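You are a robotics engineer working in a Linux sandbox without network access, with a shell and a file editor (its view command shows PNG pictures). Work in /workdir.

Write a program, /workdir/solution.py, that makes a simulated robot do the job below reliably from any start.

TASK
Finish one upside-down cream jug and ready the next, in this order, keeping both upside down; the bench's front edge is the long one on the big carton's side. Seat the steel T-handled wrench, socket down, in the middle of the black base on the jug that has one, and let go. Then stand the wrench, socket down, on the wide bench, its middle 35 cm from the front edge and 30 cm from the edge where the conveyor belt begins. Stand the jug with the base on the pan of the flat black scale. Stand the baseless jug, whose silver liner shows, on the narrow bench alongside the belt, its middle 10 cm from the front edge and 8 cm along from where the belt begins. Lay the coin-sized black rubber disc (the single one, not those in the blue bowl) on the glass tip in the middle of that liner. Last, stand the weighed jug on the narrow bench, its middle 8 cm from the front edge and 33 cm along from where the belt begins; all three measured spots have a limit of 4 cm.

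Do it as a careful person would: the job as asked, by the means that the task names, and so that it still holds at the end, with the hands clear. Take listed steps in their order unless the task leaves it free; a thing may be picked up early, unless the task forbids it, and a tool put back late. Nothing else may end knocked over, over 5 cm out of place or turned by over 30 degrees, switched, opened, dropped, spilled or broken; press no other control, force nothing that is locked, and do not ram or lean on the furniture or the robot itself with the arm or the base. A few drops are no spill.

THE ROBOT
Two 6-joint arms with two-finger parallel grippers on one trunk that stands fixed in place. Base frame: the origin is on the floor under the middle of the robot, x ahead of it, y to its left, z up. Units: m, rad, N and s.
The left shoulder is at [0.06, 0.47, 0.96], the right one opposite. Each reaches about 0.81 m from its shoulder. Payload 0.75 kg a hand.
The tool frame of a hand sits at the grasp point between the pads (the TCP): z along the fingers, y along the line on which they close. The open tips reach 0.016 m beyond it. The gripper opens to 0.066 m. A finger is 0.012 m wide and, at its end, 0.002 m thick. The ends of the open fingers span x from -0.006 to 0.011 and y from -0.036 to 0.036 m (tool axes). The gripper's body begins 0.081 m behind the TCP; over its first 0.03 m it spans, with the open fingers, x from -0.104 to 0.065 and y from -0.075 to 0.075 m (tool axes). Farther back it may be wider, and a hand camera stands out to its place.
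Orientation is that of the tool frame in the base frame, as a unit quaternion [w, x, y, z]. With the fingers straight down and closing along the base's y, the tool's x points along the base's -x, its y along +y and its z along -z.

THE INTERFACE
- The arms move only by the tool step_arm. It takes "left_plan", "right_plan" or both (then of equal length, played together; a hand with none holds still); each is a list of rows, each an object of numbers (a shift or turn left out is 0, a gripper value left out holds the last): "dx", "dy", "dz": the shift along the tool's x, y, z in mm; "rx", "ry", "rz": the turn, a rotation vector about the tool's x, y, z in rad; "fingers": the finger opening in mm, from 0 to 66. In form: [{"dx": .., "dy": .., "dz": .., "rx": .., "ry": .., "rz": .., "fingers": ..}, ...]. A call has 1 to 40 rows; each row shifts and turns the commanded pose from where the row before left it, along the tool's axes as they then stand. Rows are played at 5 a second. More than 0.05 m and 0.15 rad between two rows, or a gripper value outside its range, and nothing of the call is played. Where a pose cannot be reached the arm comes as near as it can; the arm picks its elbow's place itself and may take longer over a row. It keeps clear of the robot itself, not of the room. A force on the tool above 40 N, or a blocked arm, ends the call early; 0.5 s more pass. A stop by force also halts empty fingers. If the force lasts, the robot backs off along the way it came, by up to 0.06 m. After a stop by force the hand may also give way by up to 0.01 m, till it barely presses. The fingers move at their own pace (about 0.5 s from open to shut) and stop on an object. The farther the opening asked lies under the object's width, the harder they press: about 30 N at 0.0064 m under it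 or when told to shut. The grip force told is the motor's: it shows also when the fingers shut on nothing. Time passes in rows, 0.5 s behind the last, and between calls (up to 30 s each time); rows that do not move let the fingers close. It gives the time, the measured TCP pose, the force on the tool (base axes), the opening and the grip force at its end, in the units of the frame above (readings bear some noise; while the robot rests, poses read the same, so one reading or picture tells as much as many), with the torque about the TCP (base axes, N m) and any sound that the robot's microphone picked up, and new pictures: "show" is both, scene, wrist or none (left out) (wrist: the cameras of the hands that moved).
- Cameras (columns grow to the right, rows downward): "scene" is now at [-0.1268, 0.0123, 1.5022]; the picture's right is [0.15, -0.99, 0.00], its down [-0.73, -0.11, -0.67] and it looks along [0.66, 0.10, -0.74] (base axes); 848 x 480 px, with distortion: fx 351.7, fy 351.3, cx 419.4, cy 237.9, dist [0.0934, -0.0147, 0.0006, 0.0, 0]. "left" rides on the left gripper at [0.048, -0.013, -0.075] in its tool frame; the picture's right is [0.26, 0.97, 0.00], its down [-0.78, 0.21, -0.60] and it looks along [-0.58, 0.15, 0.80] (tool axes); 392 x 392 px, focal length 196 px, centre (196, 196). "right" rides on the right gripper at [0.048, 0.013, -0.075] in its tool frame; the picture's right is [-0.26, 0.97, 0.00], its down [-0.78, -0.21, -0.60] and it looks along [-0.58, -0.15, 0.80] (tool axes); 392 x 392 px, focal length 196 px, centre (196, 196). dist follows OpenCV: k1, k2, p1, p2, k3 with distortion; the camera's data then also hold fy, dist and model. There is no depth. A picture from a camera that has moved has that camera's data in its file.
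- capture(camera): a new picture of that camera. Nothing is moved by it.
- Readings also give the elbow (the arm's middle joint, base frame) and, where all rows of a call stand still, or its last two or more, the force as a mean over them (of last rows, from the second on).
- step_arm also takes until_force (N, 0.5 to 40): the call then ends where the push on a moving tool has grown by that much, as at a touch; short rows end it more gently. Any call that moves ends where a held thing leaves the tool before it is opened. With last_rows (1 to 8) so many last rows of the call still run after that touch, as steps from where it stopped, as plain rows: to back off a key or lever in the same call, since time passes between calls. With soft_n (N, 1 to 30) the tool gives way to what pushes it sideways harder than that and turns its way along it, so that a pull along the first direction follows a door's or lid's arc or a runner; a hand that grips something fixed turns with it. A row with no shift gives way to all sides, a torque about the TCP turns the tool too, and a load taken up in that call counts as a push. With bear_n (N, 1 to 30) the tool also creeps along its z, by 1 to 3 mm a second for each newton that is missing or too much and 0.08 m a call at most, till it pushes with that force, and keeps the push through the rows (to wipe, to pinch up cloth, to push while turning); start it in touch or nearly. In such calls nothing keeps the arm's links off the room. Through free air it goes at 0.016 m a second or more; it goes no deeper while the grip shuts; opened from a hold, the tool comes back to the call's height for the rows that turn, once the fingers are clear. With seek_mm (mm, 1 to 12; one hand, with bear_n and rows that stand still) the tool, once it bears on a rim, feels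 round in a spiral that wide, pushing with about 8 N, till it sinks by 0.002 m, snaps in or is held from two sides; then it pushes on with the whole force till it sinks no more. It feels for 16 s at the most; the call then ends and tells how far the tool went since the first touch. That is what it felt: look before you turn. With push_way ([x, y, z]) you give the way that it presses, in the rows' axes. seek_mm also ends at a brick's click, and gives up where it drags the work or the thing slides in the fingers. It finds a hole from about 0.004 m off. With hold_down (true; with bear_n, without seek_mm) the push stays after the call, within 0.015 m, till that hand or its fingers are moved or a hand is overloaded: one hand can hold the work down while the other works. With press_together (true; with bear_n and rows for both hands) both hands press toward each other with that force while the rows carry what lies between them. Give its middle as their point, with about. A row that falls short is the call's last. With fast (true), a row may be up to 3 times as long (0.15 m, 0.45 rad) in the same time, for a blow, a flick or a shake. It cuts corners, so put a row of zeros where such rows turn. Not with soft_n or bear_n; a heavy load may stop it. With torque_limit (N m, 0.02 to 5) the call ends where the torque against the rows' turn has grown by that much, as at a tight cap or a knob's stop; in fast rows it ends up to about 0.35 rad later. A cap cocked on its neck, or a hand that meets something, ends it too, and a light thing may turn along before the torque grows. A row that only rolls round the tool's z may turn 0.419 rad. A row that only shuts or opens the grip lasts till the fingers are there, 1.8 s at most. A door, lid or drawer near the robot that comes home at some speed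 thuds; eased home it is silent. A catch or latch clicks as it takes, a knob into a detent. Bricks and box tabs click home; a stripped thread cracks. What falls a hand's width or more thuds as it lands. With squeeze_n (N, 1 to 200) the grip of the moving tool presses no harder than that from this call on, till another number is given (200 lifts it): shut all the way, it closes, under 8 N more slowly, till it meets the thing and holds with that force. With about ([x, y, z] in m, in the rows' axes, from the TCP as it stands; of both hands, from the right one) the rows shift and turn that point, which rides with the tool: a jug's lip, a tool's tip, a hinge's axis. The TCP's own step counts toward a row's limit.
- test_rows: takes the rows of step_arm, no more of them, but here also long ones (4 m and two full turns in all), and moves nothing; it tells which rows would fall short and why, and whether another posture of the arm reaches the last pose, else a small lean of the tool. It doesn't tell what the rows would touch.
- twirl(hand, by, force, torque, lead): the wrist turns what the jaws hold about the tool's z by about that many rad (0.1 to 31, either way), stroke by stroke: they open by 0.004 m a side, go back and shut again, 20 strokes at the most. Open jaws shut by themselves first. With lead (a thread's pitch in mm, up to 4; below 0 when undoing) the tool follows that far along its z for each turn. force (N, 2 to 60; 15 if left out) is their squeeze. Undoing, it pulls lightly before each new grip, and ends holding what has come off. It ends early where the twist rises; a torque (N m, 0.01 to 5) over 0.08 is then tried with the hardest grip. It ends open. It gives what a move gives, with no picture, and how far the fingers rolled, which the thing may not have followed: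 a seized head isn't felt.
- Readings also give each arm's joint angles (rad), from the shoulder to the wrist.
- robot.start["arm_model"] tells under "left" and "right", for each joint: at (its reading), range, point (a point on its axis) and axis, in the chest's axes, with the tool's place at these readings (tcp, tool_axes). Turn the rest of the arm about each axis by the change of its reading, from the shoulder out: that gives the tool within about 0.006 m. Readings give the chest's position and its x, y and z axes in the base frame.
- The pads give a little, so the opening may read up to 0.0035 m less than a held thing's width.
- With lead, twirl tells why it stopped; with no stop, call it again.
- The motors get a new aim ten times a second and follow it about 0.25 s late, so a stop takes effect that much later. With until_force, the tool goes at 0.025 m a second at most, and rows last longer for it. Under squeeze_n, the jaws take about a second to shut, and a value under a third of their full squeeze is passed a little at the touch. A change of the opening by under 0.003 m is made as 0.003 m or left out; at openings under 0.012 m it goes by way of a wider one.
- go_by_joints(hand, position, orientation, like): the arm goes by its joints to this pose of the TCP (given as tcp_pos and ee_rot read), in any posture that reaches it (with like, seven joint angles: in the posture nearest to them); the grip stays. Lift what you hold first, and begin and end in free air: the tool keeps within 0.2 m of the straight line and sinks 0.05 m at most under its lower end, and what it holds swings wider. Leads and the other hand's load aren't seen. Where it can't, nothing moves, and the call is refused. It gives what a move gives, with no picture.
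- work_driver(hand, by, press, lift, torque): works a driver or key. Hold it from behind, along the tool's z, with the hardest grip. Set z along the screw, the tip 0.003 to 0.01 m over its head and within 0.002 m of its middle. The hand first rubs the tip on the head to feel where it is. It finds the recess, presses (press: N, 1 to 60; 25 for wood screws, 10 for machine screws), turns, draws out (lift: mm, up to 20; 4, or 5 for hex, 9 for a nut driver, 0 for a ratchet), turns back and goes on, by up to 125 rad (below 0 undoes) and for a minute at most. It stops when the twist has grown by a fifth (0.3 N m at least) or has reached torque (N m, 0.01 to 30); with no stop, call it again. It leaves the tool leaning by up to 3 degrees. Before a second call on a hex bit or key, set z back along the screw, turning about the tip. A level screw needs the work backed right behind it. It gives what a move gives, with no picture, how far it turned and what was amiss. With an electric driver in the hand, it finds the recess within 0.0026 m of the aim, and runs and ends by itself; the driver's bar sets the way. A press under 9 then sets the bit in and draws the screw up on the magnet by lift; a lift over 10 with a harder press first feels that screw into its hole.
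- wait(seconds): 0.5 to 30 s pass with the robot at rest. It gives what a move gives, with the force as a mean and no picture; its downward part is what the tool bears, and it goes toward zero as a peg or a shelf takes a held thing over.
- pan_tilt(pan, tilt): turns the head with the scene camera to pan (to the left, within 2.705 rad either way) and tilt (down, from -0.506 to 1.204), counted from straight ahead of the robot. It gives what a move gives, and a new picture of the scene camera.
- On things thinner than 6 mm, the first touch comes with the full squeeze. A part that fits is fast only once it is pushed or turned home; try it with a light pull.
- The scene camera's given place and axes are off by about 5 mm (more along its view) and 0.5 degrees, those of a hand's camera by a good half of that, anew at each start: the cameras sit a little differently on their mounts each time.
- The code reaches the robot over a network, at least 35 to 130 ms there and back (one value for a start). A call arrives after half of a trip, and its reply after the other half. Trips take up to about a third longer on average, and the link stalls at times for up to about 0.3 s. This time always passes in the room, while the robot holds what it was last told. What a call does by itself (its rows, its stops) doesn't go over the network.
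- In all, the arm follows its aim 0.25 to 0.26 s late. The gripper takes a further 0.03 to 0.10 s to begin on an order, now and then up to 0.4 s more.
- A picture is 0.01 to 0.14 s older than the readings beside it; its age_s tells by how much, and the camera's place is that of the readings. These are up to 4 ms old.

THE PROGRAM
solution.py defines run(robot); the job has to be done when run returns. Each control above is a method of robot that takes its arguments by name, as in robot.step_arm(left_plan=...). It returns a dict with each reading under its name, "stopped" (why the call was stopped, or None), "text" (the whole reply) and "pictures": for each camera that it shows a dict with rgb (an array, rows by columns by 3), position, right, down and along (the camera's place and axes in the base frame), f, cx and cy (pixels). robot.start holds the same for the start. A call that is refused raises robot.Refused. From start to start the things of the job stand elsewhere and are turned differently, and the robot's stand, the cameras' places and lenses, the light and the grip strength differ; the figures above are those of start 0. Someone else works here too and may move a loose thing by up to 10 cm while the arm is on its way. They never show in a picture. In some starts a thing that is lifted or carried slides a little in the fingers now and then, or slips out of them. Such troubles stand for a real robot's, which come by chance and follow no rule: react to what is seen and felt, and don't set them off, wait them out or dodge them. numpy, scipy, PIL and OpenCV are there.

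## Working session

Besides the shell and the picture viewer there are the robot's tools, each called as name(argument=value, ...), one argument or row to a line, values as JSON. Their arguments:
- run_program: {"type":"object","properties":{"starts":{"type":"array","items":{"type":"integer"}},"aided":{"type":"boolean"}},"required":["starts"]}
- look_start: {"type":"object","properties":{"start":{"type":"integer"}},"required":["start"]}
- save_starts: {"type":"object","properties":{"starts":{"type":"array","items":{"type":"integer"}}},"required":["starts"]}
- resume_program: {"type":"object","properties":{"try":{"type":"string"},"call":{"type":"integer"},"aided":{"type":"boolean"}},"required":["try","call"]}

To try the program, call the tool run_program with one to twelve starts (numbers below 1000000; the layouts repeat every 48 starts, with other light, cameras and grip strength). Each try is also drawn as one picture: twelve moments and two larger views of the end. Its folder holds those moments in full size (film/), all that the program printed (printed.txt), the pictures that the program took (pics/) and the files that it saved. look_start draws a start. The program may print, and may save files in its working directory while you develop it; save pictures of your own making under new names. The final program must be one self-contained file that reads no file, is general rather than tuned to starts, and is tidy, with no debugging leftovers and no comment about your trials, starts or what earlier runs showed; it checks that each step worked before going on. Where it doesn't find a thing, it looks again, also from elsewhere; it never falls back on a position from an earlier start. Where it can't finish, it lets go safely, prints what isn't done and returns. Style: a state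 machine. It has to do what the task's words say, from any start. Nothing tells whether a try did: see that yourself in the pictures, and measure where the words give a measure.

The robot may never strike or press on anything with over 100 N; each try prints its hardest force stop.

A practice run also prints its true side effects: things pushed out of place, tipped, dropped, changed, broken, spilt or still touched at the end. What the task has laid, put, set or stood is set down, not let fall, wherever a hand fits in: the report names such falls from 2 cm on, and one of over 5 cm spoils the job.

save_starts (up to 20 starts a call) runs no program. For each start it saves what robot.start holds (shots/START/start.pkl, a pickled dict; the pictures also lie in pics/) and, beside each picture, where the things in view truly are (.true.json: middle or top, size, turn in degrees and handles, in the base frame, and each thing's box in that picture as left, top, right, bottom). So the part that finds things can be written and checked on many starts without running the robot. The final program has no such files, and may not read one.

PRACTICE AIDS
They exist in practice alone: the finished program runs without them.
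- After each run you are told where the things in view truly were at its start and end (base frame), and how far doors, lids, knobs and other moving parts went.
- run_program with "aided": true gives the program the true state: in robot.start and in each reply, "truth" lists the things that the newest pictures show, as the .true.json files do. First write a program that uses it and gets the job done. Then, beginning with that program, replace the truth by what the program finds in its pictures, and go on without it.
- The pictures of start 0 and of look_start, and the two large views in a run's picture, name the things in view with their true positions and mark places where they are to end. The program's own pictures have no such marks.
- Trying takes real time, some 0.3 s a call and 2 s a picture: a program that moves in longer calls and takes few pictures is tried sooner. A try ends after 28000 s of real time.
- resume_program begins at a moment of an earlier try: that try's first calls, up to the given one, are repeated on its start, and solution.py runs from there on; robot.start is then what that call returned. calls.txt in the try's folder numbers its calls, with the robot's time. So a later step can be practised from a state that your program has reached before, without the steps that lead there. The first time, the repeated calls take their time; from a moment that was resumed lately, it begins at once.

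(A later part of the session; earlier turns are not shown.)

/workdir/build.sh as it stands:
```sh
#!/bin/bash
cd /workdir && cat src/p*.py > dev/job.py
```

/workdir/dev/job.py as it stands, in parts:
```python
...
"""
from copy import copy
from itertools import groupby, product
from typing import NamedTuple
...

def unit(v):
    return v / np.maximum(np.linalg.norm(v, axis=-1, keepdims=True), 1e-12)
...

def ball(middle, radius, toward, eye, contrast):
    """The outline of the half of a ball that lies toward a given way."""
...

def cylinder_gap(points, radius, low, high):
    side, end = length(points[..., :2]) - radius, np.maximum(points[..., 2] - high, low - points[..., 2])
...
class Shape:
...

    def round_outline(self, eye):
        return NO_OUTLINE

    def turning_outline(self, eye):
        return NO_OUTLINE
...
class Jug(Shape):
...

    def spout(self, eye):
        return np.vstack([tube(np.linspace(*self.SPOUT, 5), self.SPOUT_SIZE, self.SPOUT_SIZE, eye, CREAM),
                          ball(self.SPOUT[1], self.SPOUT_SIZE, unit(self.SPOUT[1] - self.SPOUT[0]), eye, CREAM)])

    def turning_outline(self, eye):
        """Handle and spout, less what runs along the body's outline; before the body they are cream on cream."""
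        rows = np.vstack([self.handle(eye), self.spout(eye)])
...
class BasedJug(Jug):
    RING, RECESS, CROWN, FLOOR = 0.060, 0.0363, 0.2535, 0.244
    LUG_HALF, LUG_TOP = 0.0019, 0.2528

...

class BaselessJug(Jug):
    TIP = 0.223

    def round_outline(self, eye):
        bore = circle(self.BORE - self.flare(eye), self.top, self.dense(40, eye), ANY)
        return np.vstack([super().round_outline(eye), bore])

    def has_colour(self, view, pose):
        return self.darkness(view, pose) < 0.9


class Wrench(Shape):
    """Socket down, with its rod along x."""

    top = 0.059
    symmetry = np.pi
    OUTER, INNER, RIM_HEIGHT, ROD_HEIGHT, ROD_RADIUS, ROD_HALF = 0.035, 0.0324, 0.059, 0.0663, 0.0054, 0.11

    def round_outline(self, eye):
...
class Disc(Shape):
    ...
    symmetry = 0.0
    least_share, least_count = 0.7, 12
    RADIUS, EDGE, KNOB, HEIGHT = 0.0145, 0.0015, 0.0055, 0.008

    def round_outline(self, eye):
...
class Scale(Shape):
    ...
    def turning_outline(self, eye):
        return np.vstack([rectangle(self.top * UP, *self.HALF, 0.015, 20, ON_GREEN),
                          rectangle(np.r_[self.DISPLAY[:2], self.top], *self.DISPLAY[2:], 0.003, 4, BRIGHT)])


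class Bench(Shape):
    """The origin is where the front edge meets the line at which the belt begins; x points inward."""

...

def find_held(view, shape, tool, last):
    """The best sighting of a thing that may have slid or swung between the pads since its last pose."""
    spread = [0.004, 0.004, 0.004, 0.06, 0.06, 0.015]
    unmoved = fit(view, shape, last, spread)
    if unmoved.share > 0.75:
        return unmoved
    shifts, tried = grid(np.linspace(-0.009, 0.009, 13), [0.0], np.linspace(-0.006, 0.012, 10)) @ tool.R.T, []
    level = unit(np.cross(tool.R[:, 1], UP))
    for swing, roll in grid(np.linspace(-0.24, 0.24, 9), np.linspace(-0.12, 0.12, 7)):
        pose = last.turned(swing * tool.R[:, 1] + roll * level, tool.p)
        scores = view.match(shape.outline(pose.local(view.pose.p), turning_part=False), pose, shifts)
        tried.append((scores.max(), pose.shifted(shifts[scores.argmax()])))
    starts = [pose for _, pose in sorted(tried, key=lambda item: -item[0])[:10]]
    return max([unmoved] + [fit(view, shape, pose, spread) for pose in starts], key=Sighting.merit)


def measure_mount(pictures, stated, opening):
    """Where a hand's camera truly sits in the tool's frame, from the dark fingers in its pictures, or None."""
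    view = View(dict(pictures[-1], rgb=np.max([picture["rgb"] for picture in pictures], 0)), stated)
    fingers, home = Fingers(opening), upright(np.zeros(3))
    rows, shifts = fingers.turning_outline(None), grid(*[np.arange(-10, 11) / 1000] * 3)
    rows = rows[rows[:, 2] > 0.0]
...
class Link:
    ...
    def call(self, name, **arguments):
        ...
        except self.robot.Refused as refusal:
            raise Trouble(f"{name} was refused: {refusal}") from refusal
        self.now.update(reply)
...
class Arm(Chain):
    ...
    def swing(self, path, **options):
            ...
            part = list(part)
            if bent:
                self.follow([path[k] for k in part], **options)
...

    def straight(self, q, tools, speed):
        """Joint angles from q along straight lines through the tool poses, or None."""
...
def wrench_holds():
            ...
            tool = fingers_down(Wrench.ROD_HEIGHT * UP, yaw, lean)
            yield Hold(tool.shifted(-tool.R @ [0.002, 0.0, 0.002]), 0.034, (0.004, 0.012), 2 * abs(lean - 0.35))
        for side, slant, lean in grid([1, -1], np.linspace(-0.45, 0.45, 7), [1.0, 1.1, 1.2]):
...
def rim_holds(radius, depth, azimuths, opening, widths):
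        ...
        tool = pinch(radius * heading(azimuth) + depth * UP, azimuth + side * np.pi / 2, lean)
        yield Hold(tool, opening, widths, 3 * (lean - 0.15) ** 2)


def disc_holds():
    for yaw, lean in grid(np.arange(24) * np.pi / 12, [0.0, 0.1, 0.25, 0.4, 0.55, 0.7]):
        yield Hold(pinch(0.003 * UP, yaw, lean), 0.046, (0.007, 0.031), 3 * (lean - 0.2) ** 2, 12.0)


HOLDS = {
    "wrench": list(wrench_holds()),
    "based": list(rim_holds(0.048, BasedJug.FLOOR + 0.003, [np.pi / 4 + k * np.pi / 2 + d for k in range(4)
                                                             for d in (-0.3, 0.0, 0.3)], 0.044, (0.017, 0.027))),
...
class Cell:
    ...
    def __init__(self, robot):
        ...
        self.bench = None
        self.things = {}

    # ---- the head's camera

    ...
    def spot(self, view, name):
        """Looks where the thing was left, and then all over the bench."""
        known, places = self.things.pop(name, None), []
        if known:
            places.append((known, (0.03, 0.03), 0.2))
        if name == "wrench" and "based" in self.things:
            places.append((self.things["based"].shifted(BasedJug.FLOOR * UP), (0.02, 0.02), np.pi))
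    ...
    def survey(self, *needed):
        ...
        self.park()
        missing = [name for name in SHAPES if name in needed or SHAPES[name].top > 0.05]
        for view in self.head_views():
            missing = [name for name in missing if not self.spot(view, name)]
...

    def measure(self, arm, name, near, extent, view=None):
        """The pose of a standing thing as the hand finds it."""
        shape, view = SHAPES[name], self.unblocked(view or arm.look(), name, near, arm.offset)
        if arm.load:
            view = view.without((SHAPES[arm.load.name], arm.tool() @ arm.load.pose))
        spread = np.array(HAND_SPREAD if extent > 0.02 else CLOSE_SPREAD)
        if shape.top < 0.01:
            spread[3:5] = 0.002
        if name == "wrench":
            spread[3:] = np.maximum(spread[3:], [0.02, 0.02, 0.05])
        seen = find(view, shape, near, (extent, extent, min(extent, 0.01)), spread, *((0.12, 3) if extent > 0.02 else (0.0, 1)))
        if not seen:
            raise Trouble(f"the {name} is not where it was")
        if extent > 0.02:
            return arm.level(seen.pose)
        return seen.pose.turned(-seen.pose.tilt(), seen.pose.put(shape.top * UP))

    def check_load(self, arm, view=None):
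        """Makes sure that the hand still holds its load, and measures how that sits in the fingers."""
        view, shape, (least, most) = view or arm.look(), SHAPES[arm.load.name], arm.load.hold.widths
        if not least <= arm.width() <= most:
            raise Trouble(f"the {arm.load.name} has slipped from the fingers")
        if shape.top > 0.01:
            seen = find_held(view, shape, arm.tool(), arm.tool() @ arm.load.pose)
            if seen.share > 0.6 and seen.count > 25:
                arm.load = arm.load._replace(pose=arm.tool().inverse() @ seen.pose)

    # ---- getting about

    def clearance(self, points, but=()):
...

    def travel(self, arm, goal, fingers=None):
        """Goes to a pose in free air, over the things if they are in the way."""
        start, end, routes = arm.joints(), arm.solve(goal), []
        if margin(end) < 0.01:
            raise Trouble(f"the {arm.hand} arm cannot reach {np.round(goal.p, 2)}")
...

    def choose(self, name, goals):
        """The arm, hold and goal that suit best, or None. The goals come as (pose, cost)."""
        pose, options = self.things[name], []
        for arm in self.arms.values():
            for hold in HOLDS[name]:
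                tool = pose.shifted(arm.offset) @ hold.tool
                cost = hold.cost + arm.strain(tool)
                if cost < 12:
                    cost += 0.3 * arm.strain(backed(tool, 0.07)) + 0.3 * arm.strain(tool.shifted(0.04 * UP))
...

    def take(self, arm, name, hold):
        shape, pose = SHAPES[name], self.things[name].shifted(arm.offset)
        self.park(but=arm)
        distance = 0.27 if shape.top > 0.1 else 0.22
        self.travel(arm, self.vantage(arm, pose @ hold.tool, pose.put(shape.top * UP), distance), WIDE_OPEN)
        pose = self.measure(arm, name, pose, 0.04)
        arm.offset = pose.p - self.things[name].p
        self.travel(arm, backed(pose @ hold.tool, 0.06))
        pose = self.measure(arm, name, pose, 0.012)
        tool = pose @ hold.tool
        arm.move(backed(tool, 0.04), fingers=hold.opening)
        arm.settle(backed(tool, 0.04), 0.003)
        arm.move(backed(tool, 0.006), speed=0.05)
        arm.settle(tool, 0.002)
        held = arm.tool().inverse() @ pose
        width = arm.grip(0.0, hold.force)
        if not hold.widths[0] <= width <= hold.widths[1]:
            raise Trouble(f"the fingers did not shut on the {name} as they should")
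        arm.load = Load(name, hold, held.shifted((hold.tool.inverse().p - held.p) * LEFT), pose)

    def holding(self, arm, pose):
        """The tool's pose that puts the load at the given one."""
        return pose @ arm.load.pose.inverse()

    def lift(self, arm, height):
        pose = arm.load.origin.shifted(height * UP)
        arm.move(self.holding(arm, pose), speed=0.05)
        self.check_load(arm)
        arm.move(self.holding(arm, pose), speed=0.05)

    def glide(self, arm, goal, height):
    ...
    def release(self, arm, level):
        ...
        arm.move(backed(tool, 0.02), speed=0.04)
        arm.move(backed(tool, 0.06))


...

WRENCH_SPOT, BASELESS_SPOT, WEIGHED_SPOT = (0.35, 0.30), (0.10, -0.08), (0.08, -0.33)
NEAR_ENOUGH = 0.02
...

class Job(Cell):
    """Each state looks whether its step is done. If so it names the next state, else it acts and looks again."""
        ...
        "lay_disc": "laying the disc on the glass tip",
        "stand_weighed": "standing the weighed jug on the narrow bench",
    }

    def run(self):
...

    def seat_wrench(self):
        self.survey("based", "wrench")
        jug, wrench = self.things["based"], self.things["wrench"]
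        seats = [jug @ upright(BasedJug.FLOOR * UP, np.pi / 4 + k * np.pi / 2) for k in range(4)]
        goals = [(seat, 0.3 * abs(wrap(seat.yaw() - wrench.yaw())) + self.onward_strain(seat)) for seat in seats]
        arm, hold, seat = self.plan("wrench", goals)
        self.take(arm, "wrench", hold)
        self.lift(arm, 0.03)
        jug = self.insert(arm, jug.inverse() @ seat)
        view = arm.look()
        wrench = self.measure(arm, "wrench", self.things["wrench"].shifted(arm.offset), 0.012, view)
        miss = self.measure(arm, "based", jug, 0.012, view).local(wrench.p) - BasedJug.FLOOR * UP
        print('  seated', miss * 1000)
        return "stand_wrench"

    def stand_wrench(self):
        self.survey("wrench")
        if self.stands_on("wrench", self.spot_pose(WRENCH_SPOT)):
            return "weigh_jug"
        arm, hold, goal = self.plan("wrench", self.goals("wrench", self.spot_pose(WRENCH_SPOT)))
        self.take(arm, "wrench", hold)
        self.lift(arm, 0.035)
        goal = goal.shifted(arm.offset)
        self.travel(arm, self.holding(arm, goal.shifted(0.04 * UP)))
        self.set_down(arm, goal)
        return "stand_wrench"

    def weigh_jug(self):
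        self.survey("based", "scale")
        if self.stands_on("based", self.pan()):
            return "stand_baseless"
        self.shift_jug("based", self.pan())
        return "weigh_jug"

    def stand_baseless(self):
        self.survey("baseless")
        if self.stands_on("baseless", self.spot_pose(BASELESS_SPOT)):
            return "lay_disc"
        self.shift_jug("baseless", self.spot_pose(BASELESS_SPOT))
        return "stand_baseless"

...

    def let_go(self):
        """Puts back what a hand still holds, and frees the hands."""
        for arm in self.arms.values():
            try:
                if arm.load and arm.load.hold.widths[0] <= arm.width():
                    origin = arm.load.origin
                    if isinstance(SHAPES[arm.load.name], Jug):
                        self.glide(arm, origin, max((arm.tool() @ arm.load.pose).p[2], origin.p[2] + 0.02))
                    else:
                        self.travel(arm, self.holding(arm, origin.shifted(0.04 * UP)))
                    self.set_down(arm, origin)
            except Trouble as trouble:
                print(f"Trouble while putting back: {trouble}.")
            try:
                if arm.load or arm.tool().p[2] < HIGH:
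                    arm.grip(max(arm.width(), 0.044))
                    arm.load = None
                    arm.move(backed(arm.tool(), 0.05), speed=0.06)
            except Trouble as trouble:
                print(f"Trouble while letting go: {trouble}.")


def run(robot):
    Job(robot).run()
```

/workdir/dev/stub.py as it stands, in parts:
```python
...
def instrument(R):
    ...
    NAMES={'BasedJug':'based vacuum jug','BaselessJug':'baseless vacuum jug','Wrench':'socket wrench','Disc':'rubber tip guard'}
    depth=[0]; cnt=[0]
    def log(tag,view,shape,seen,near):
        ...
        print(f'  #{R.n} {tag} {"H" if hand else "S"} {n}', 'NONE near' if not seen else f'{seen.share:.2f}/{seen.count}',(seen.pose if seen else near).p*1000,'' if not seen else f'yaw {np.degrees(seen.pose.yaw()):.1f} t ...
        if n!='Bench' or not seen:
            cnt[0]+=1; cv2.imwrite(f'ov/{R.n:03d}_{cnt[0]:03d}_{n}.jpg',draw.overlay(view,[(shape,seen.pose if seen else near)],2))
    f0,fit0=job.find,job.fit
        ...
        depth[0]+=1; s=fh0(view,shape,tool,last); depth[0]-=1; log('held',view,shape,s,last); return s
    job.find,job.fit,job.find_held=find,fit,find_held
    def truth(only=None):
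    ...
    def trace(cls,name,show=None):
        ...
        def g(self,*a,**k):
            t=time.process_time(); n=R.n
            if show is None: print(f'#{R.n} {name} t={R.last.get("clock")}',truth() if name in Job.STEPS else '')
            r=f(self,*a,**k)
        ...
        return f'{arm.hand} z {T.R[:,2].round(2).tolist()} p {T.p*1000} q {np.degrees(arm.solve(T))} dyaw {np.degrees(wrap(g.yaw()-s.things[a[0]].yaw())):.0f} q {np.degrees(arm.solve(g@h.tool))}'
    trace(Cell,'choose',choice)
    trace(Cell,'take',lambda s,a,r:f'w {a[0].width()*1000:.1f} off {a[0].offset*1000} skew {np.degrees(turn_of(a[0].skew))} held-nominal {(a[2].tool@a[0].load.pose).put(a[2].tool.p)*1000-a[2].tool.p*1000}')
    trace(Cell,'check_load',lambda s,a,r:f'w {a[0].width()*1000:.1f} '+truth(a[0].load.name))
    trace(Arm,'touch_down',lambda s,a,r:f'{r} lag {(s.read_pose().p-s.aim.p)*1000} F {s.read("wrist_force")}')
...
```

View /workdir/view/a.png

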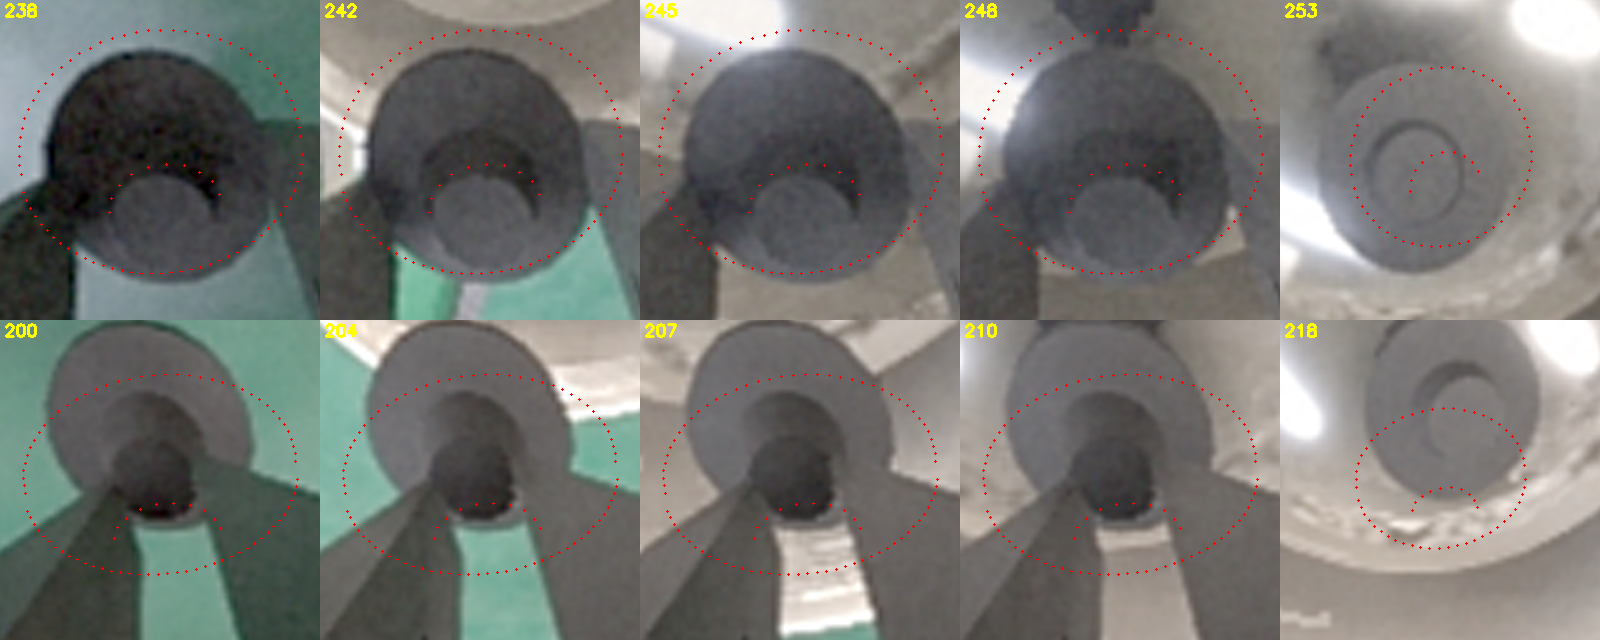

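```bash
cd /workdir && python3 - <<'E'
def sub(f,a,b):
    s=open(f).read(); assert s.count(a)==1,(f,a,s.count(a)); open(f,'w').write(s.replace(a,b))
def between(f,a,b,new):
    s=open(f).read(); i=s.index(a); j=s.index(b,i) if b else len(s); open(f,'w').write(s[:i]+new+s[j:])
f='src/p1_shapes.py'
between(f,'def ball(','def cylinder_gap','''def egg(middle, half_axes, eye, count, contrast):
    """The outline of an ellipsoid."""
    sight = (eye - middle) / half_axes
    first, angles = unit(np.cross(sight, [0.6, 0.8, 0.0])), np.linspace(0, 2 * np.pi, count, endpoint=False)[:, None]
    out = np.cos(angles) * first + np.sin(angles) * np.cross(unit(sight), first)
    points = sight / (sight @ sight) + out * np.sqrt(max(1 - 1 / (sight @ sight), 0))
    return rows_of(middle + points * half_axes, unit(np.cross(sight, out) * half_axes), unit(points / half_axes), contrast)


''')
between(f,'    def spout(self, eye):','    def turning_outline','''    def spout(self, eye):
        end = egg(self.SPOUT[1], self.SPOUT_SIZE, eye, 20, CREAM)
        return np.vstack([tube(np.linspace(*self.SPOUT, 5), self.SPOUT_SIZE, self.SPOUT_SIZE, eye, CREAM),
                          end[end[:, 6:9] @ unit(self.SPOUT[1] - self.SPOUT[0]) > 0.15]])

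''')
between(f,'class BaselessJug','    def round_outline','''class BaselessJug(Jug):
    SEAT, LIP = 0.223, 0.007   # the height of the liner's dome, and of the glass tip over it
    LINER = np.array([0.062, 0.062, 0.041])

''')
sub(f,'''        return np.vstack([super().round_outline(eye), bore])
''','''        return np.vstack([super().round_outline(eye), bore])

    def liner(self, eye):
        """The dome's outline, as far as it shows through the opening."""
        rows = egg((self.SEAT - self.LINER[2]) * UP, self.LINER, eye, self.dense(36, eye), ANY)
        opening = rows[:, :3] + (eye - rows[:, :3]) * (self.top - rows[:, 2:3]) / (eye[2] - rows[:, 2:3])
        return rows[(length(opening[:, :2]) < self.BORE - 0.004) & (rows[:, 2] > 0.185)]

    def outline(self, eye, round_part=True, turning_part=True):
        near = round_part and length(eye - self.top * UP) < 0.35
        return np.vstack([super().outline(eye, round_part, turning_part), self.liner(eye) if near else NO_OUTLINE])
''')
sub(f,'''    RING, RECESS, CROWN, FLOOR = 0.060, 0.0363, 0.2535, 0.244
''','''    SEAT, LIP = 0.244, 0.0095  # the height of the floor in the base's middle, and of the ring over it
    RING, RECESS, CROWN = 0.060, 0.0363, SEAT + LIP
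''')
sub(f,'''                          rectangle(np.r_[self.DISPLAY[:2], self.top], *self.DISPLAY[2:], 0.003, 4, BRIGHT)])
''','''                          rectangle(np.r_[self.DISPLAY[:2], self.top], *self.DISPLAY[2:], 0.003, 4, BRIGHT)])

    def room(self, points):
        return np.max(np.abs(points) - [*self.HALF, self.top], -1)
''')

f='src/p2_vision.py'
between(f,'def find_held','def measure_mount','''def find_held(view, shape, tool, last):
    """The best sighting of a thing that may have slid or swung between the pads since its last pose."""
    spread = [0.004, 0.004, 0.004, 0.06, 0.06, 0.015]
    unmoved = fit(view, shape, last, spread)
    if unmoved.share > 0.8:
        return unmoved
    shifts, tried = grid(np.linspace(-0.015, 0.015, 21), [0.0], np.linspace(-0.006, 0.015, 12)) @ tool.R.T, []
    level = unit(np.cross(tool.R[:, 1], UP))
    for swing, roll in grid(np.linspace(-0.24, 0.24, 9), np.linspace(-0.12, 0.12, 7)):
        pose = last.turned(swing * tool.R[:, 1] + roll * level, tool.p)
        scores = view.match(shape.outline(pose.local(view.pose.p), turning_part=False), pose, shifts)
        tried.append((scores.max(), pose.shifted(shifts[scores.argmax()])))
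    starts = [pose for _, pose in sorted(tried, key=lambda item: -item[0])[:10]]
    best = max([unmoved] + [fit(view, shape, pose, spread) for pose in starts], key=Sighting.merit)
    if isinstance(shape, Jug):
        spun = [best.pose @ upright(np.zeros(3), by) for by in np.linspace(-0.24, 0.24, 8)]
        best = max([best] + [fit(view, shape, pose, spread, reaches=(3, 2, 1.5)) for pose in spun], key=Sighting.merit)
    return best


''')

f='src/p3_arm.py'
sub(f,'''    """A step did not work""" ''' if 0 else '''            raise Trouble(f"{name} was refused: {refusal}") from refusal''','''            raise Refusal(f"{name} was refused: {refusal}") from refusal''')
sub('src/p0_head.py','''def unit(v):''','''class Refusal(Trouble):
    """The robot did not take a call, and nothing has moved."""


def unit(v):''')
sub('src/p0_head.py','from copy import copy\n','from contextlib import suppress\nfrom copy import copy\n')
between(f,'            if bent:','    def straight','''            if not bent:
                with suppress(Refusal):
                    self.by_joints(path[min(part[-1] + 1, len(path) - 1)])
                    continue
            self.follow([path[k] for k in part], **options)

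''')

f='src/p4_holds.py'
sub(f,'[0.002, 0.0, 0.002]), 0.034,','[0.002, 0.0, -0.005]), 0.03,')
sub(f,'3 * (lean - 0.15) ** 2','10 * (lean - 0.1) ** 2')
between(f,'def disc_holds','HOLDS =','''def disc_holds():
    """Lightly by its knob, for the rubber gives."""
    for yaw, lean in grid(np.arange(24) * np.pi / 12, [0.0, 0.1, 0.2, 0.3, 0.45, 0.6, 0.75]):
        yield Hold(pinch(0.004 * UP, yaw, lean), 0.042, (0.005, 0.031), 4 * lean ** 2, 5.0)


''')
sub(f,'BasedJug.FLOOR','BasedJug.SEAT')

f='src/p5_cell.py'
s=open(f).read().replace('BasedJug.FLOOR','BasedJug.SEAT'); open(f,'w').write(s)
sub(f,'''        self.things = {}
''','''        self.things = {}
        self.failed_holds = []
''')
between(f,'        known, places = self.things.pop','        if name == "wrench" and "based"','''        places = [(self.things[name], (0.03, 0.03), 0.2)] if name in self.things else []
''')
sub(f,'''        missing = [name for name in SHAPES if name in needed or SHAPES[name].top > 0.05]
''','''        missing = [name for name in SHAPES if name in needed or SHAPES[name].top > 0.05]
''')
between(f,'    def measure(','    # ---- getting about','''    def measure(self, arm, name, near, extent, view=None):
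        """The pose of a thing as the hand finds it, up to extent from near. From afar, it levels the hand."""
        shape, view = SHAPES[name], self.unblocked(view or arm.look(), name, near, arm.offset)
        if arm.load:
            view = view.without((SHAPES[arm.load.name], arm.tool() @ arm.load.pose))
        far, leaning = extent > 0.02, length(near.tilt()) > 0.01
        spread = np.array(HAND_SPREAD if far else CLOSE_SPREAD)
        if not isinstance(shape, Jug):
            spread[3:] = np.maximum(spread[3:], [0.04, 0.04, 0.05])
        seen = find(view, shape, near, (extent, extent, min(extent, 0.01)), spread, 0.12 * far, 3 if far else 1)
        if not seen:
            raise Trouble(f"the {name} is not where it was")
        if leaning:
            return seen.pose
        if far and name != "disc":
            return arm.level(seen.pose)
        return seen.pose.turned(-seen.pose.tilt(), seen.pose.put(shape.top * UP))

    def check_load(self, arm, view=None):
        """Makes sure that the hand still holds its load, and measures how that sits in the fingers."""
        name, (least, most) = arm.load.name, arm.load.hold.widths
        if not least <= arm.width() <= most:
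            raise Trouble(f"the {name} has slipped from the fingers")
        if name != "disc":
            seen = find_held(view or arm.look(), SHAPES[name], arm.tool(), arm.tool() @ arm.load.pose)
            if seen.share > 0.55 and seen.count >= 15:
                arm.load = arm.load._replace(pose=arm.tool().inverse() @ seen.pose)

''')
sub(f,'''    def travel(self, arm, goal, fingers=None):
        """Goes to a pose in free air, over the things if they are in the way."""
        start, end, routes = arm.joints(), arm.solve(goal), []
''','''    def travel(self, arm, goal, fingers=None, then=None):
        """Goes to a pose in free air, over the things if they are in the way, in a posture that suits the next."""
        start, end, routes = arm.joints(), arm.solve(goal, arm.solve(then or goal)), []
''')
sub(f,'''    def choose(self, name, goals):
        """The arm, hold and goal that suit best, or None. The goals come as (pose, cost)."""
        pose, options = self.things[name], []
        for arm in self.arms.values():
            for hold in HOLDS[name]:
                tool = pose.shifted(arm.offset) @ hold.tool
                cost = hold.cost + arm.strain(tool)
''','''    def choose(self, name, goals, holds=None):
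        """The arm, hold and goal that suit best, or None. The goals come as (pose, cost)."""
        pose, options = self.things[name], []
        for arm in self.arms.values():
            failed = [hold.tool for *who, hold in self.failed_holds if who == [arm, name]]
            for hold in holds or HOLDS[name]:
                tool = pose.shifted(arm.offset) @ hold.tool
                cost = hold.cost + arm.strain(tool) + sum(length(turn_of(other.R.T @ hold.tool.R)) < 0.3 for other in failed)
''')
between(f,'    def take(','    def holding(','''    def take(self, arm, name, hold):
        shape, pose = SHAPES[name], self.things[name].shifted(arm.offset)
        self.failed_holds.append((arm, name, hold))
        self.park(but=arm)
        distance = 0.27 if isinstance(shape, Jug) else 0.22
        self.travel(arm, self.vantage(arm, pose @ hold.tool, pose.put(shape.top * UP), distance), WIDE_OPEN)
        pose = self.measure(arm, name, pose, 0.04)
        arm.offset = pose.p - self.things[name].p
        self.travel(arm, backed(pose @ hold.tool, 0.06), then=pose @ hold.tool)
        pose = self.measure(arm, name, pose, 0.012)
        arm.offset = pose.p - self.things[name].p
        arm.move(backed(pose @ hold.tool, 0.04), fingers=hold.opening)
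        arm.settle(backed(pose @ hold.tool, 0.04), 0.003)
        arm.move(backed(pose @ hold.tool, 0.008), speed=0.05)
        for _ in range(2 * (name == "disc")):
            pose = self.measure(arm, name, pose, 0.008)
            arm.settle(pose @ hold.tool, 0.001)
        arm.settle(pose @ hold.tool, 0.002)
        held = arm.tool().inverse() @ pose
        width = arm.grip(0.0, hold.force)
        if not hold.widths[0] <= width <= hold.widths[1]:
            raise Trouble(f"the fingers did not shut on the {name} as they should")
        arm.load = Load(name, hold, held.shifted((hold.tool.inverse().p - held.p) * LEFT), pose)

''')
sub(f,'''        pose = arm.load.origin.shifted(height * UP)
        arm.move(self.holding(arm, pose), speed=0.05)
        self.check_load(arm)
        arm.move(self.holding(arm, pose), speed=0.05)
''','''        origin = arm.load.origin
        arm.move(arm.tool().shifted(height * UP), speed=0.05)
        self.check_load(arm)
        arm.move(self.holding(arm, upright(origin.p + height * UP, origin.yaw())), speed=0.05)
''')
sub(f,'''        arm.move(backed(tool, 0.06))''','''        arm.move(backed(tool, 0.06))
        self.failed_holds.clear()''')

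f='src/p6_job.py'
between(f,'WRENCH_SPOT, BASELESS','class Job','''SPOTS = {"wrench": (0.35, 0.30), "baseless": (0.10, -0.08), "based": (0.08, -0.33)}
SPOT_LIMIT, HEAD_ERROR = 0.04, 0.008
RELAY_SPOTS = grid([0.07, 0.15, 0.23], np.linspace(-0.33, 0.15, 7))
MOST_TRIES = 12


''')
sub(f,'''        "stand_weighed": "standing the weighed jug on the narrow bench",
''','''        "stand_weighed": "standing the weighed jug on the narrow bench",
        "look_over": "making sure that all still stands",
''')
between(f,'    def seat_wrench','    def let_go','''    def seat_wrench(self):
        self.survey("based", *([] if self.leans("wrench") else ["wrench"]))
        jug, wrench = self.things["based"], self.things["wrench"]
        seats = [jug @ upright(BasedJug.SEAT * UP, np.pi / 4 + k * np.pi / 2) for k in range(4)]
        goals = [(seat, 0.3 * abs(wrap(seat.yaw() - wrench.yaw())) + self.onward_strain(seat)) for seat in seats]
        arm, seat = self.fetch("wrench", goals, 0.03)
        seat = jug.inverse() @ seat
        jug = self.insert(arm, seat)
        return "stand_wrench" if self.is_seated(arm, "wrench", "based", jug, seat) else "seat_wrench"

    def stand_wrench(self):
        self.survey("wrench")
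        if self.stands_on("wrench", self.spot_of("wrench")):
            return "weigh_jug"
        self.carry(*self.fetch("wrench", self.goals("wrench", self.spot_of("wrench")), 0.035))
        return "stand_wrench"

    def weigh_jug(self):
        self.survey("based", "scale")
        if self.stands_on("based", self.pan()):
            return "stand_baseless"
        self.carry(*self.fetch("based", self.goals("based", self.pan(), [self.spot_of("baseless").p]), 0.04))
        return "weigh_jug"

    def stand_baseless(self):
        self.survey("baseless")
        if self.stands_on("baseless", self.spot_of("baseless")):
            return "lay_disc"
        later = [self.spot_of("based").p, self.spot_of("based").p + 0.07 * LEFT]
        self.carry(*self.fetch("baseless", self.goals("baseless", self.spot_of("baseless"), later), 0.022))
        return "stand_baseless"

    def lay_disc(self):
        self.survey("baseless", *([] if self.leans("disc") else ["disc"]))
        jug = self.things["baseless"]
        seats = [(upright(jug.put(BaselessJug.SEAT * UP), yaw), 0.2 * abs(yaw)) for yaw in np.arange(-12, 12) * np.pi / 12]
        arm, seat = self.fetch("disc", seats, 0.03, [hold for hold in HOLDS["disc"] if hold.cost < 0.5])
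        seat = jug.inverse() @ seat
        jug = self.lay(arm, seat)
        return "stand_weighed" if self.is_seated(arm, "disc", "baseless", jug, seat) else "lay_disc"

    def stand_weighed(self):
        self.survey("based")
        if self.stands_on("based", self.spot_of("based")):
            return "look_over"
        self.carry(*self.fetch("based", self.goals("based", self.spot_of("based")), 0.02))
        return "stand_weighed"

    def look_over(self):
        self.survey(*SPOTS)
        for name, state in zip(SPOTS, ("stand_wrench", "stand_baseless", "stand_weighed")):
            if not self.stands_on(name, self.spot_of(name), slack=HEAD_ERROR):
                return state
        return "done"

    # ---- where things belong

    def spot_of(self, name):
        return self.bench @ upright((*SPOTS[name], 0.0))

    def leans(self, name):
        return name in self.things and length(self.things[name].tilt()) > 0.01

    def middle_of(self, name, place):
        """The point of a thing that belongs over the place: on the pan, that is the jug's axis."""
        return SHAPES[name].middle if place.p[2] < BENCH_HEIGHT + 0.005 else np.zeros(3)

    def stands_on(self, name, place, slack=0.0):
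        miss = self.things[name].put(self.middle_of(name, place)) - place.p
        return length(miss[:2]) < SPOT_LIMIT - HEAD_ERROR - length(SHAPES[name].middle) + slack and abs(miss[2]) < 0.05

    def goals(self, name, place, later=()):
        """The poses that put a thing on a place, with their costs in turning, crowding and blocking later places."""
        shape, start, goals = SHAPES[name], self.things[name], []
        is_jug = isinstance(shape, Jug)
        for by in np.linspace(-1.8, 1.8, 19) if is_jug else np.arange(-12, 12) * np.pi / 12:
            goal = upright(place.p, start.yaw() + by) @ upright(-self.middle_of(name, place))
            way = [upright(start.p + (goal.p - start.p) * s + 0.03 * UP, start.yaw() + by * s) for s in (0.25, 0.5, 0.75)]
            room = min(self.clearance(pose.put(shape.skin()), (name,)) for pose in way * is_jug + [goal.shifted(0.03 * UP)])
            blocking = sum(max(0.13 - length((goal.put(0.13 * AHEAD) - point)[:2]), 0) for point in later)
            if room > 0.002:
                goals.append((goal, (0.6 if is_jug else 0.1) * abs(by) + 150 * max(0.025 - room, 0) + 20 * blocking))
        return goals

    def onward_strain(self, seat):
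        """How hard it would be for the left hand to take the wrench from this seat."""
        return min(6.0, *(self.arms["left"].strain(seat @ hold.tool) + hold.cost for hold in HOLDS["wrench"]))

    # ---- moving them

    def fetch(self, name, goals, height, holds=None):
        """Takes and lifts a thing so that it can go to one of the goals; gives the arm and that goal."""
        choice = self.choose(name, goals, holds)
        if not choice:
            self.relay(name)
            raise Trouble(f"the {name} had to be set down elsewhere for a better hold")
        arm, hold, goal = choice
        self.take(arm, name, hold)
        self.lift(arm, height)
        return arm, goal

    def relay(self, name):
        """Moves a thing to free bench, from where it may be taken more handily."""
        goals = []
        for spot in RELAY_SPOTS:
            place = self.bench @ upright((*spot, 0.0))
            room = self.clearance(place.p + np.outer([0.2], UP), (name,))
            flat = self.clearance(place.put(SHAPES[name].skin()) + 0.005 * UP, (name,))
            if flat > 0.012 and length(place.p - self.things[name].p) > 0.05:
                goals += [(goal, cost + 60 * max(0.12 - room, 0) + 4 * abs(spot[1])) for goal, cost in self.goals(name, place)]
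        choice = self.choose(name, goals)
        if not choice:
            raise Trouble(f"no hand can take the {name} where it has to go")
        arm, hold, goal = choice
        self.take(arm, name, hold)
        self.lift(arm, 0.03)
        self.carry(arm, goal)

    def carry(self, arm, goal):
        """Takes the load to its goal and sets it down: a jug low over the bench, the others over what is in the way."""
        goal = goal.shifted(arm.offset)
        if isinstance(SHAPES[arm.load.name], Jug):
            self.glide(arm, goal, max(goal.p[2], arm.load.origin.p[2]) + 0.02)
        else:
            self.travel(arm, self.holding(arm, goal.shifted(0.04 * UP)), then=self.holding(arm, goal))
        self.set_down(arm, goal)

    def compare(self, arm, under, jug, seat):
        """Measures the jug and the load in one picture; gives the jug's pose and the load's in the seat's frame."""
        view = arm.look()
        self.check_load(arm, view)
        jug = self.measure(arm, under, jug, 0.004, view)
        return jug, (jug @ seat).inverse() @ arm.tool() @ arm.load.pose

    def steer(self, arm, under, jug, seat, height):
        """Brings the load to a height over its seat on a jug, by the camera; gives the jug's pose."""
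        for _ in range(6):
            arm.move(self.holding(arm, jug @ seat @ upright(height * UP)), speed=0.04)
            jug, miss = self.compare(arm, under, jug, seat)
            if length(miss.p[:2]) < 0.001 and abs(miss.p[2] - height) < 0.003 and length(turn_of(miss.R)) < 0.025:
                break
        return jug

    def insert(self, arm, seat):
        """Steers the held wrench into the base, whose seat is given in the jug's frame, and lets it go."""
        jug = self.things["based"].shifted(arm.offset)
        over = self.holding(arm, jug @ seat @ upright(0.045 * UP))
        self.travel(arm, over.shifted(over.R @ [-0.012, 0.05 * SIDE[arm.hand], 0.0]), then=over)
        view = arm.look()
        self.check_load(arm, view)
        jug = self.measure(arm, "based", jug, 0.04, view)
        arm.move(self.holding(arm, jug @ seat @ upright(0.03 * UP)), speed=0.06)
        for attempt in range(8):
            aim = seat @ upright(0.0008 * np.sqrt(attempt) * heading(2.4 * attempt))
            jug = self.steer(arm, "based", jug, aim, BasedJug.LIP + 0.006)
            arm.move(self.holding(arm, jug @ aim @ upright(0.002 * UP)), speed=0.015)
            jug, miss = self.compare(arm, "based", jug, seat)
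            if miss.p[2] + Wrench.OUTER * length(miss.tilt()) < BasedJug.LIP - 0.004:
                arm.touch_down(0.004, 0.012)
                self.release(arm, BENCH_HEIGHT + BasedJug.SEAT)
                return jug
            arm.move(arm.tool().shifted(0.01 * UP), speed=0.03)
        raise Trouble("the wrench does not go into the base")

    def lay(self, arm, seat):
        """Steers the held disc onto the glass tip, whose seat is given in the jug's frame, and lets it go."""
        jug = self.things["baseless"].shifted(arm.offset)
        tool = self.holding(arm, jug @ seat)
        self.travel(arm, self.vantage(arm, tool, jug.put(Jug.top * UP), 0.25), then=tool)
        jug = self.measure(arm, "baseless", jug, 0.04)
        arm.move(self.holding(arm, jug @ seat @ upright(0.045 * UP)), speed=0.08)
        jug = self.measure(arm, "baseless", jug, 0.012)
        jug = self.steer(arm, "baseless", jug, seat, BaselessJug.LIP + 0.007)
        arm.settle(self.holding(arm, jug @ seat @ upright(BaselessJug.LIP * UP)), 0.0008)
        arm.move(self.holding(arm, jug @ seat @ upright(0.002 * UP)), speed=0.015)
        self.compare(arm, "baseless", jug, seat)
        self.release(arm, BENCH_HEIGHT + BaselessJug.SEAT)
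        return jug

    def is_seated(self, arm, name, under, jug, seat):
        """Looks how a thing that was let go lies on its jug. If it leans, its pose is kept for taking it again."""
        shape = SHAPES[name]
        for back in (0, 1):
            if back:
                self.travel(arm, self.vantage(arm, fingers_down(jug.p, bearing(-arm.tool().R[:, 0]), 0.0), (jug @ seat).p, 0.2), WIDE_OPEN)
            view = arm.look()
            jug = self.measure(arm, under, jug, 0.012, view)
            seen = find_resting(view, shape, jug @ seat)
            miss = (jug @ seat).inverse() @ seen.pose
            print('  #0 seated', name, seen.share, seen.count, miss.p * 1000, np.degrees(turn_of(miss.R)))
        seated = length(miss.p[:2]) < 0.003 and length(miss.tilt()) < (0.06 if name == "wrench" else 0.2)
        self.things[name] = self.things[under] @ seat @ (upright(np.zeros(3)) if seated else miss)
        return seated

''')
between(f,'    def let_go','def run(robot)','''    def let_go(self):
        """Puts back what a hand still holds, and frees the hands."""
        for arm in self.arms.values():
            try:
                if arm.load and arm.load.hold.widths[0] <= arm.width():
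                    self.check_load(arm)
                    origin = arm.load.origin
                    self.carry(arm, upright(origin.p - arm.offset, origin.yaw()))
            except Trouble as trouble:
                print(f"Trouble while putting back: {trouble}.")
            try:
                if arm.load or arm.tool().p[2] < HIGH:
                    arm.grip(max(arm.width(), 0.044))
                    arm.load = None
                    arm.move(backed(arm.tool(), 0.05), speed=0.06)
            except Trouble as trouble:
                print(f"Trouble while letting go: {trouble}.")


''')
sub('src/p2_vision.py','def measure_mount','''def find_resting(view, shape, seat):
    """The best sighting of a thing that lies in its seat, or beside it and leaning."""
    spread, tried = [0.003, 0.003, 0.003, 0.06, 0.06, 0.04], []
    shifts = grid(*[np.linspace(-0.012, 0.012, 17)] * 2, [0.0, 0.004, 0.008])
    for lean, toward in [(0.0, 0.0), *grid(shape.leanings, np.arange(8) * np.pi / 4)]:
        pose = seat.turned(lean * heading(toward), seat.p)
        scores = view.match(shape.outline(pose.local(view.pose.p)), pose, shifts)
        tried.append((scores.max(), pose.shifted(shifts[scores.argmax()])))
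    starts = [seat] + [pose for _, pose in sorted(tried, key=lambda item: -item[0])[:5]]
    return max((fit(view, shape, pose, spread, reaches=(3, 2.5, 2, 1.5)) for pose in starts), key=Sighting.merit)


def measure_mount''')
f='src/p1_shapes.py'
sub(f,'''    symmetry = np.pi
''','''    symmetry = np.pi
    leanings = [0.07, 0.15]    # beside its seat
''')
sub(f,'''    least_share, least_count = 0.7, 12
''','''    least_share, least_count = 0.7, 12
    leanings = [0.45]          # beside its seat
''')

f='dev/stub.py'
sub(f,'''        if n!='Bench' or not seen:
''','''        if hand and n!='Fingers':
            R.note('see',n=R.n,how=tag,shape=n,cam=tuple(view.pose),free=np.packbits(view.free),near=tuple(near),seen=seen and (tuple(seen.pose),seen.share,seen.count),state=STATE[0])
        if n!='Bench' or not seen:
''')
sub(f,'depth=[0]; cnt=[0]','depth=[0]; cnt=[0]; STATE=[""]')
sub(f,"            if show is None: print","            if show is None: STATE[0]=name; print")
sub(f,"    job.find,job.fit,job.find_held=find,fit,find_held",'''    fr0=job.find_resting
    def find_resting(view,shape,seat):
        depth[0]+=1; s=fr0(view,shape,seat); depth[0]-=1; log('rest',view,shape,s,seat); return s
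    job.find,job.fit,job.find_held,job.find_resting=find,fit,find_held,find_resting
    def axis(t): return upright(t['centre'],np.radians(t['yaw'])).put(np.array([-.025,0,-.121]))
    def true_miss(name,under):
        try:
            a=rec.thing(R.truth,NAMES[type(SHAPES[name]).__name__]); b=rec.thing(R.truth,NAMES[type(SHAPES[under]).__name__])
            d=np.array(a['centre'])-axis(b); d[2]=a['foot_top_z'][0]-b['foot_top_z'][0]-SHAPES[under].SEAT
            return f"true {d*1000} t{a['tilt']} dyaw {wrap(a['yaw']-b['yaw']-45,90)}"
        except Exception as e: return 'true ?'
''')
sub(f,"    trace(Cell,'choose',choice)","""    trace(Cell,'choose',choice)
    trace(Job,'compare',lambda s,a,r:f'est {(r[0]@a[3]).R@r[1].p*1000} {np.degrees(turn_of(r[1].R))} '+true_miss(a[0].load.name,a[1]))
    trace(Job,'is_seated',lambda s,a,r:f'{r} '+true_miss(a[1],a[2]))""")
E
sed -i "s/print('  #0 seated'/print('  seated'/" src/p6_job.py; ./build.sh; python3 -c "
import sys; sys.path.insert(0,'dev'); import job"; python3 -m pyflakes dev/job.py 2>&1 | head; grep -n "FLOOR\|\.TIP" dev/job.py; cp dev/stub.py solution.py; python3 - <<'E'
import sys; sys.path.insert(0,'/workdir/dev'); import rec
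L=rec.load('/workdir/runs/017_start4'); print([t for t in L[283][2]['truth'] if t['name'] in ('based vacuum jug','rubber tip guard','socket wrench')])
E
```

```text
python3.13: No module named pyflakes
[{'name': 'socket wrench', 'centre': [0.658, 0.359, 0.756], 'size': [0.22, 0.07, 0.072], 'yaw': -98.0, 'tilt': 0, 'foot_top_z': [0.72, 0.792], 'handles': [[0.648, 0.287, 0.786], [0.668, 0.431, 0.786]]}, {'name': 'based vacuum jug', 'centre': [0.374, -0.259, 0.841], 'size': [0.205, 0.155, 0.242], 'yaw': 82.0, 'tilt': 0, 'foot_top_z': [0.72, 0.962], 'handles': [[0.387, -0.166, 0.827]]}, {'name': 'rubber tip guard', 'centre': [0.411, -0.038, 0.952], 'size': [0.029, 0.029, 0.008], 'yaw': -78.0, 'tilt': 25, 'foot_top_z': [0.942, 0.962]}]
```

```bash
cd /workdir && sed -i "s/d\[2\]=a\['foot_top_z'\]\[0\]-b/d[2]=a['centre'][2]-a['size'][2]\/2-b/" dev/stub.py && sed -i 's/s + 0.03 \* UP, start.yaw() + by \* s) for s in (0.25/s + 0.045 * UP, start.yaw() + by * s) for s in (0.25/; s/\[goal.shifted(0.03 \* UP)\])/[goal.shifted(0.045 * UP)])/' src/p6_job.py && ./build.sh && cp dev/stub.py solution.py
```

```text
(no output)
```

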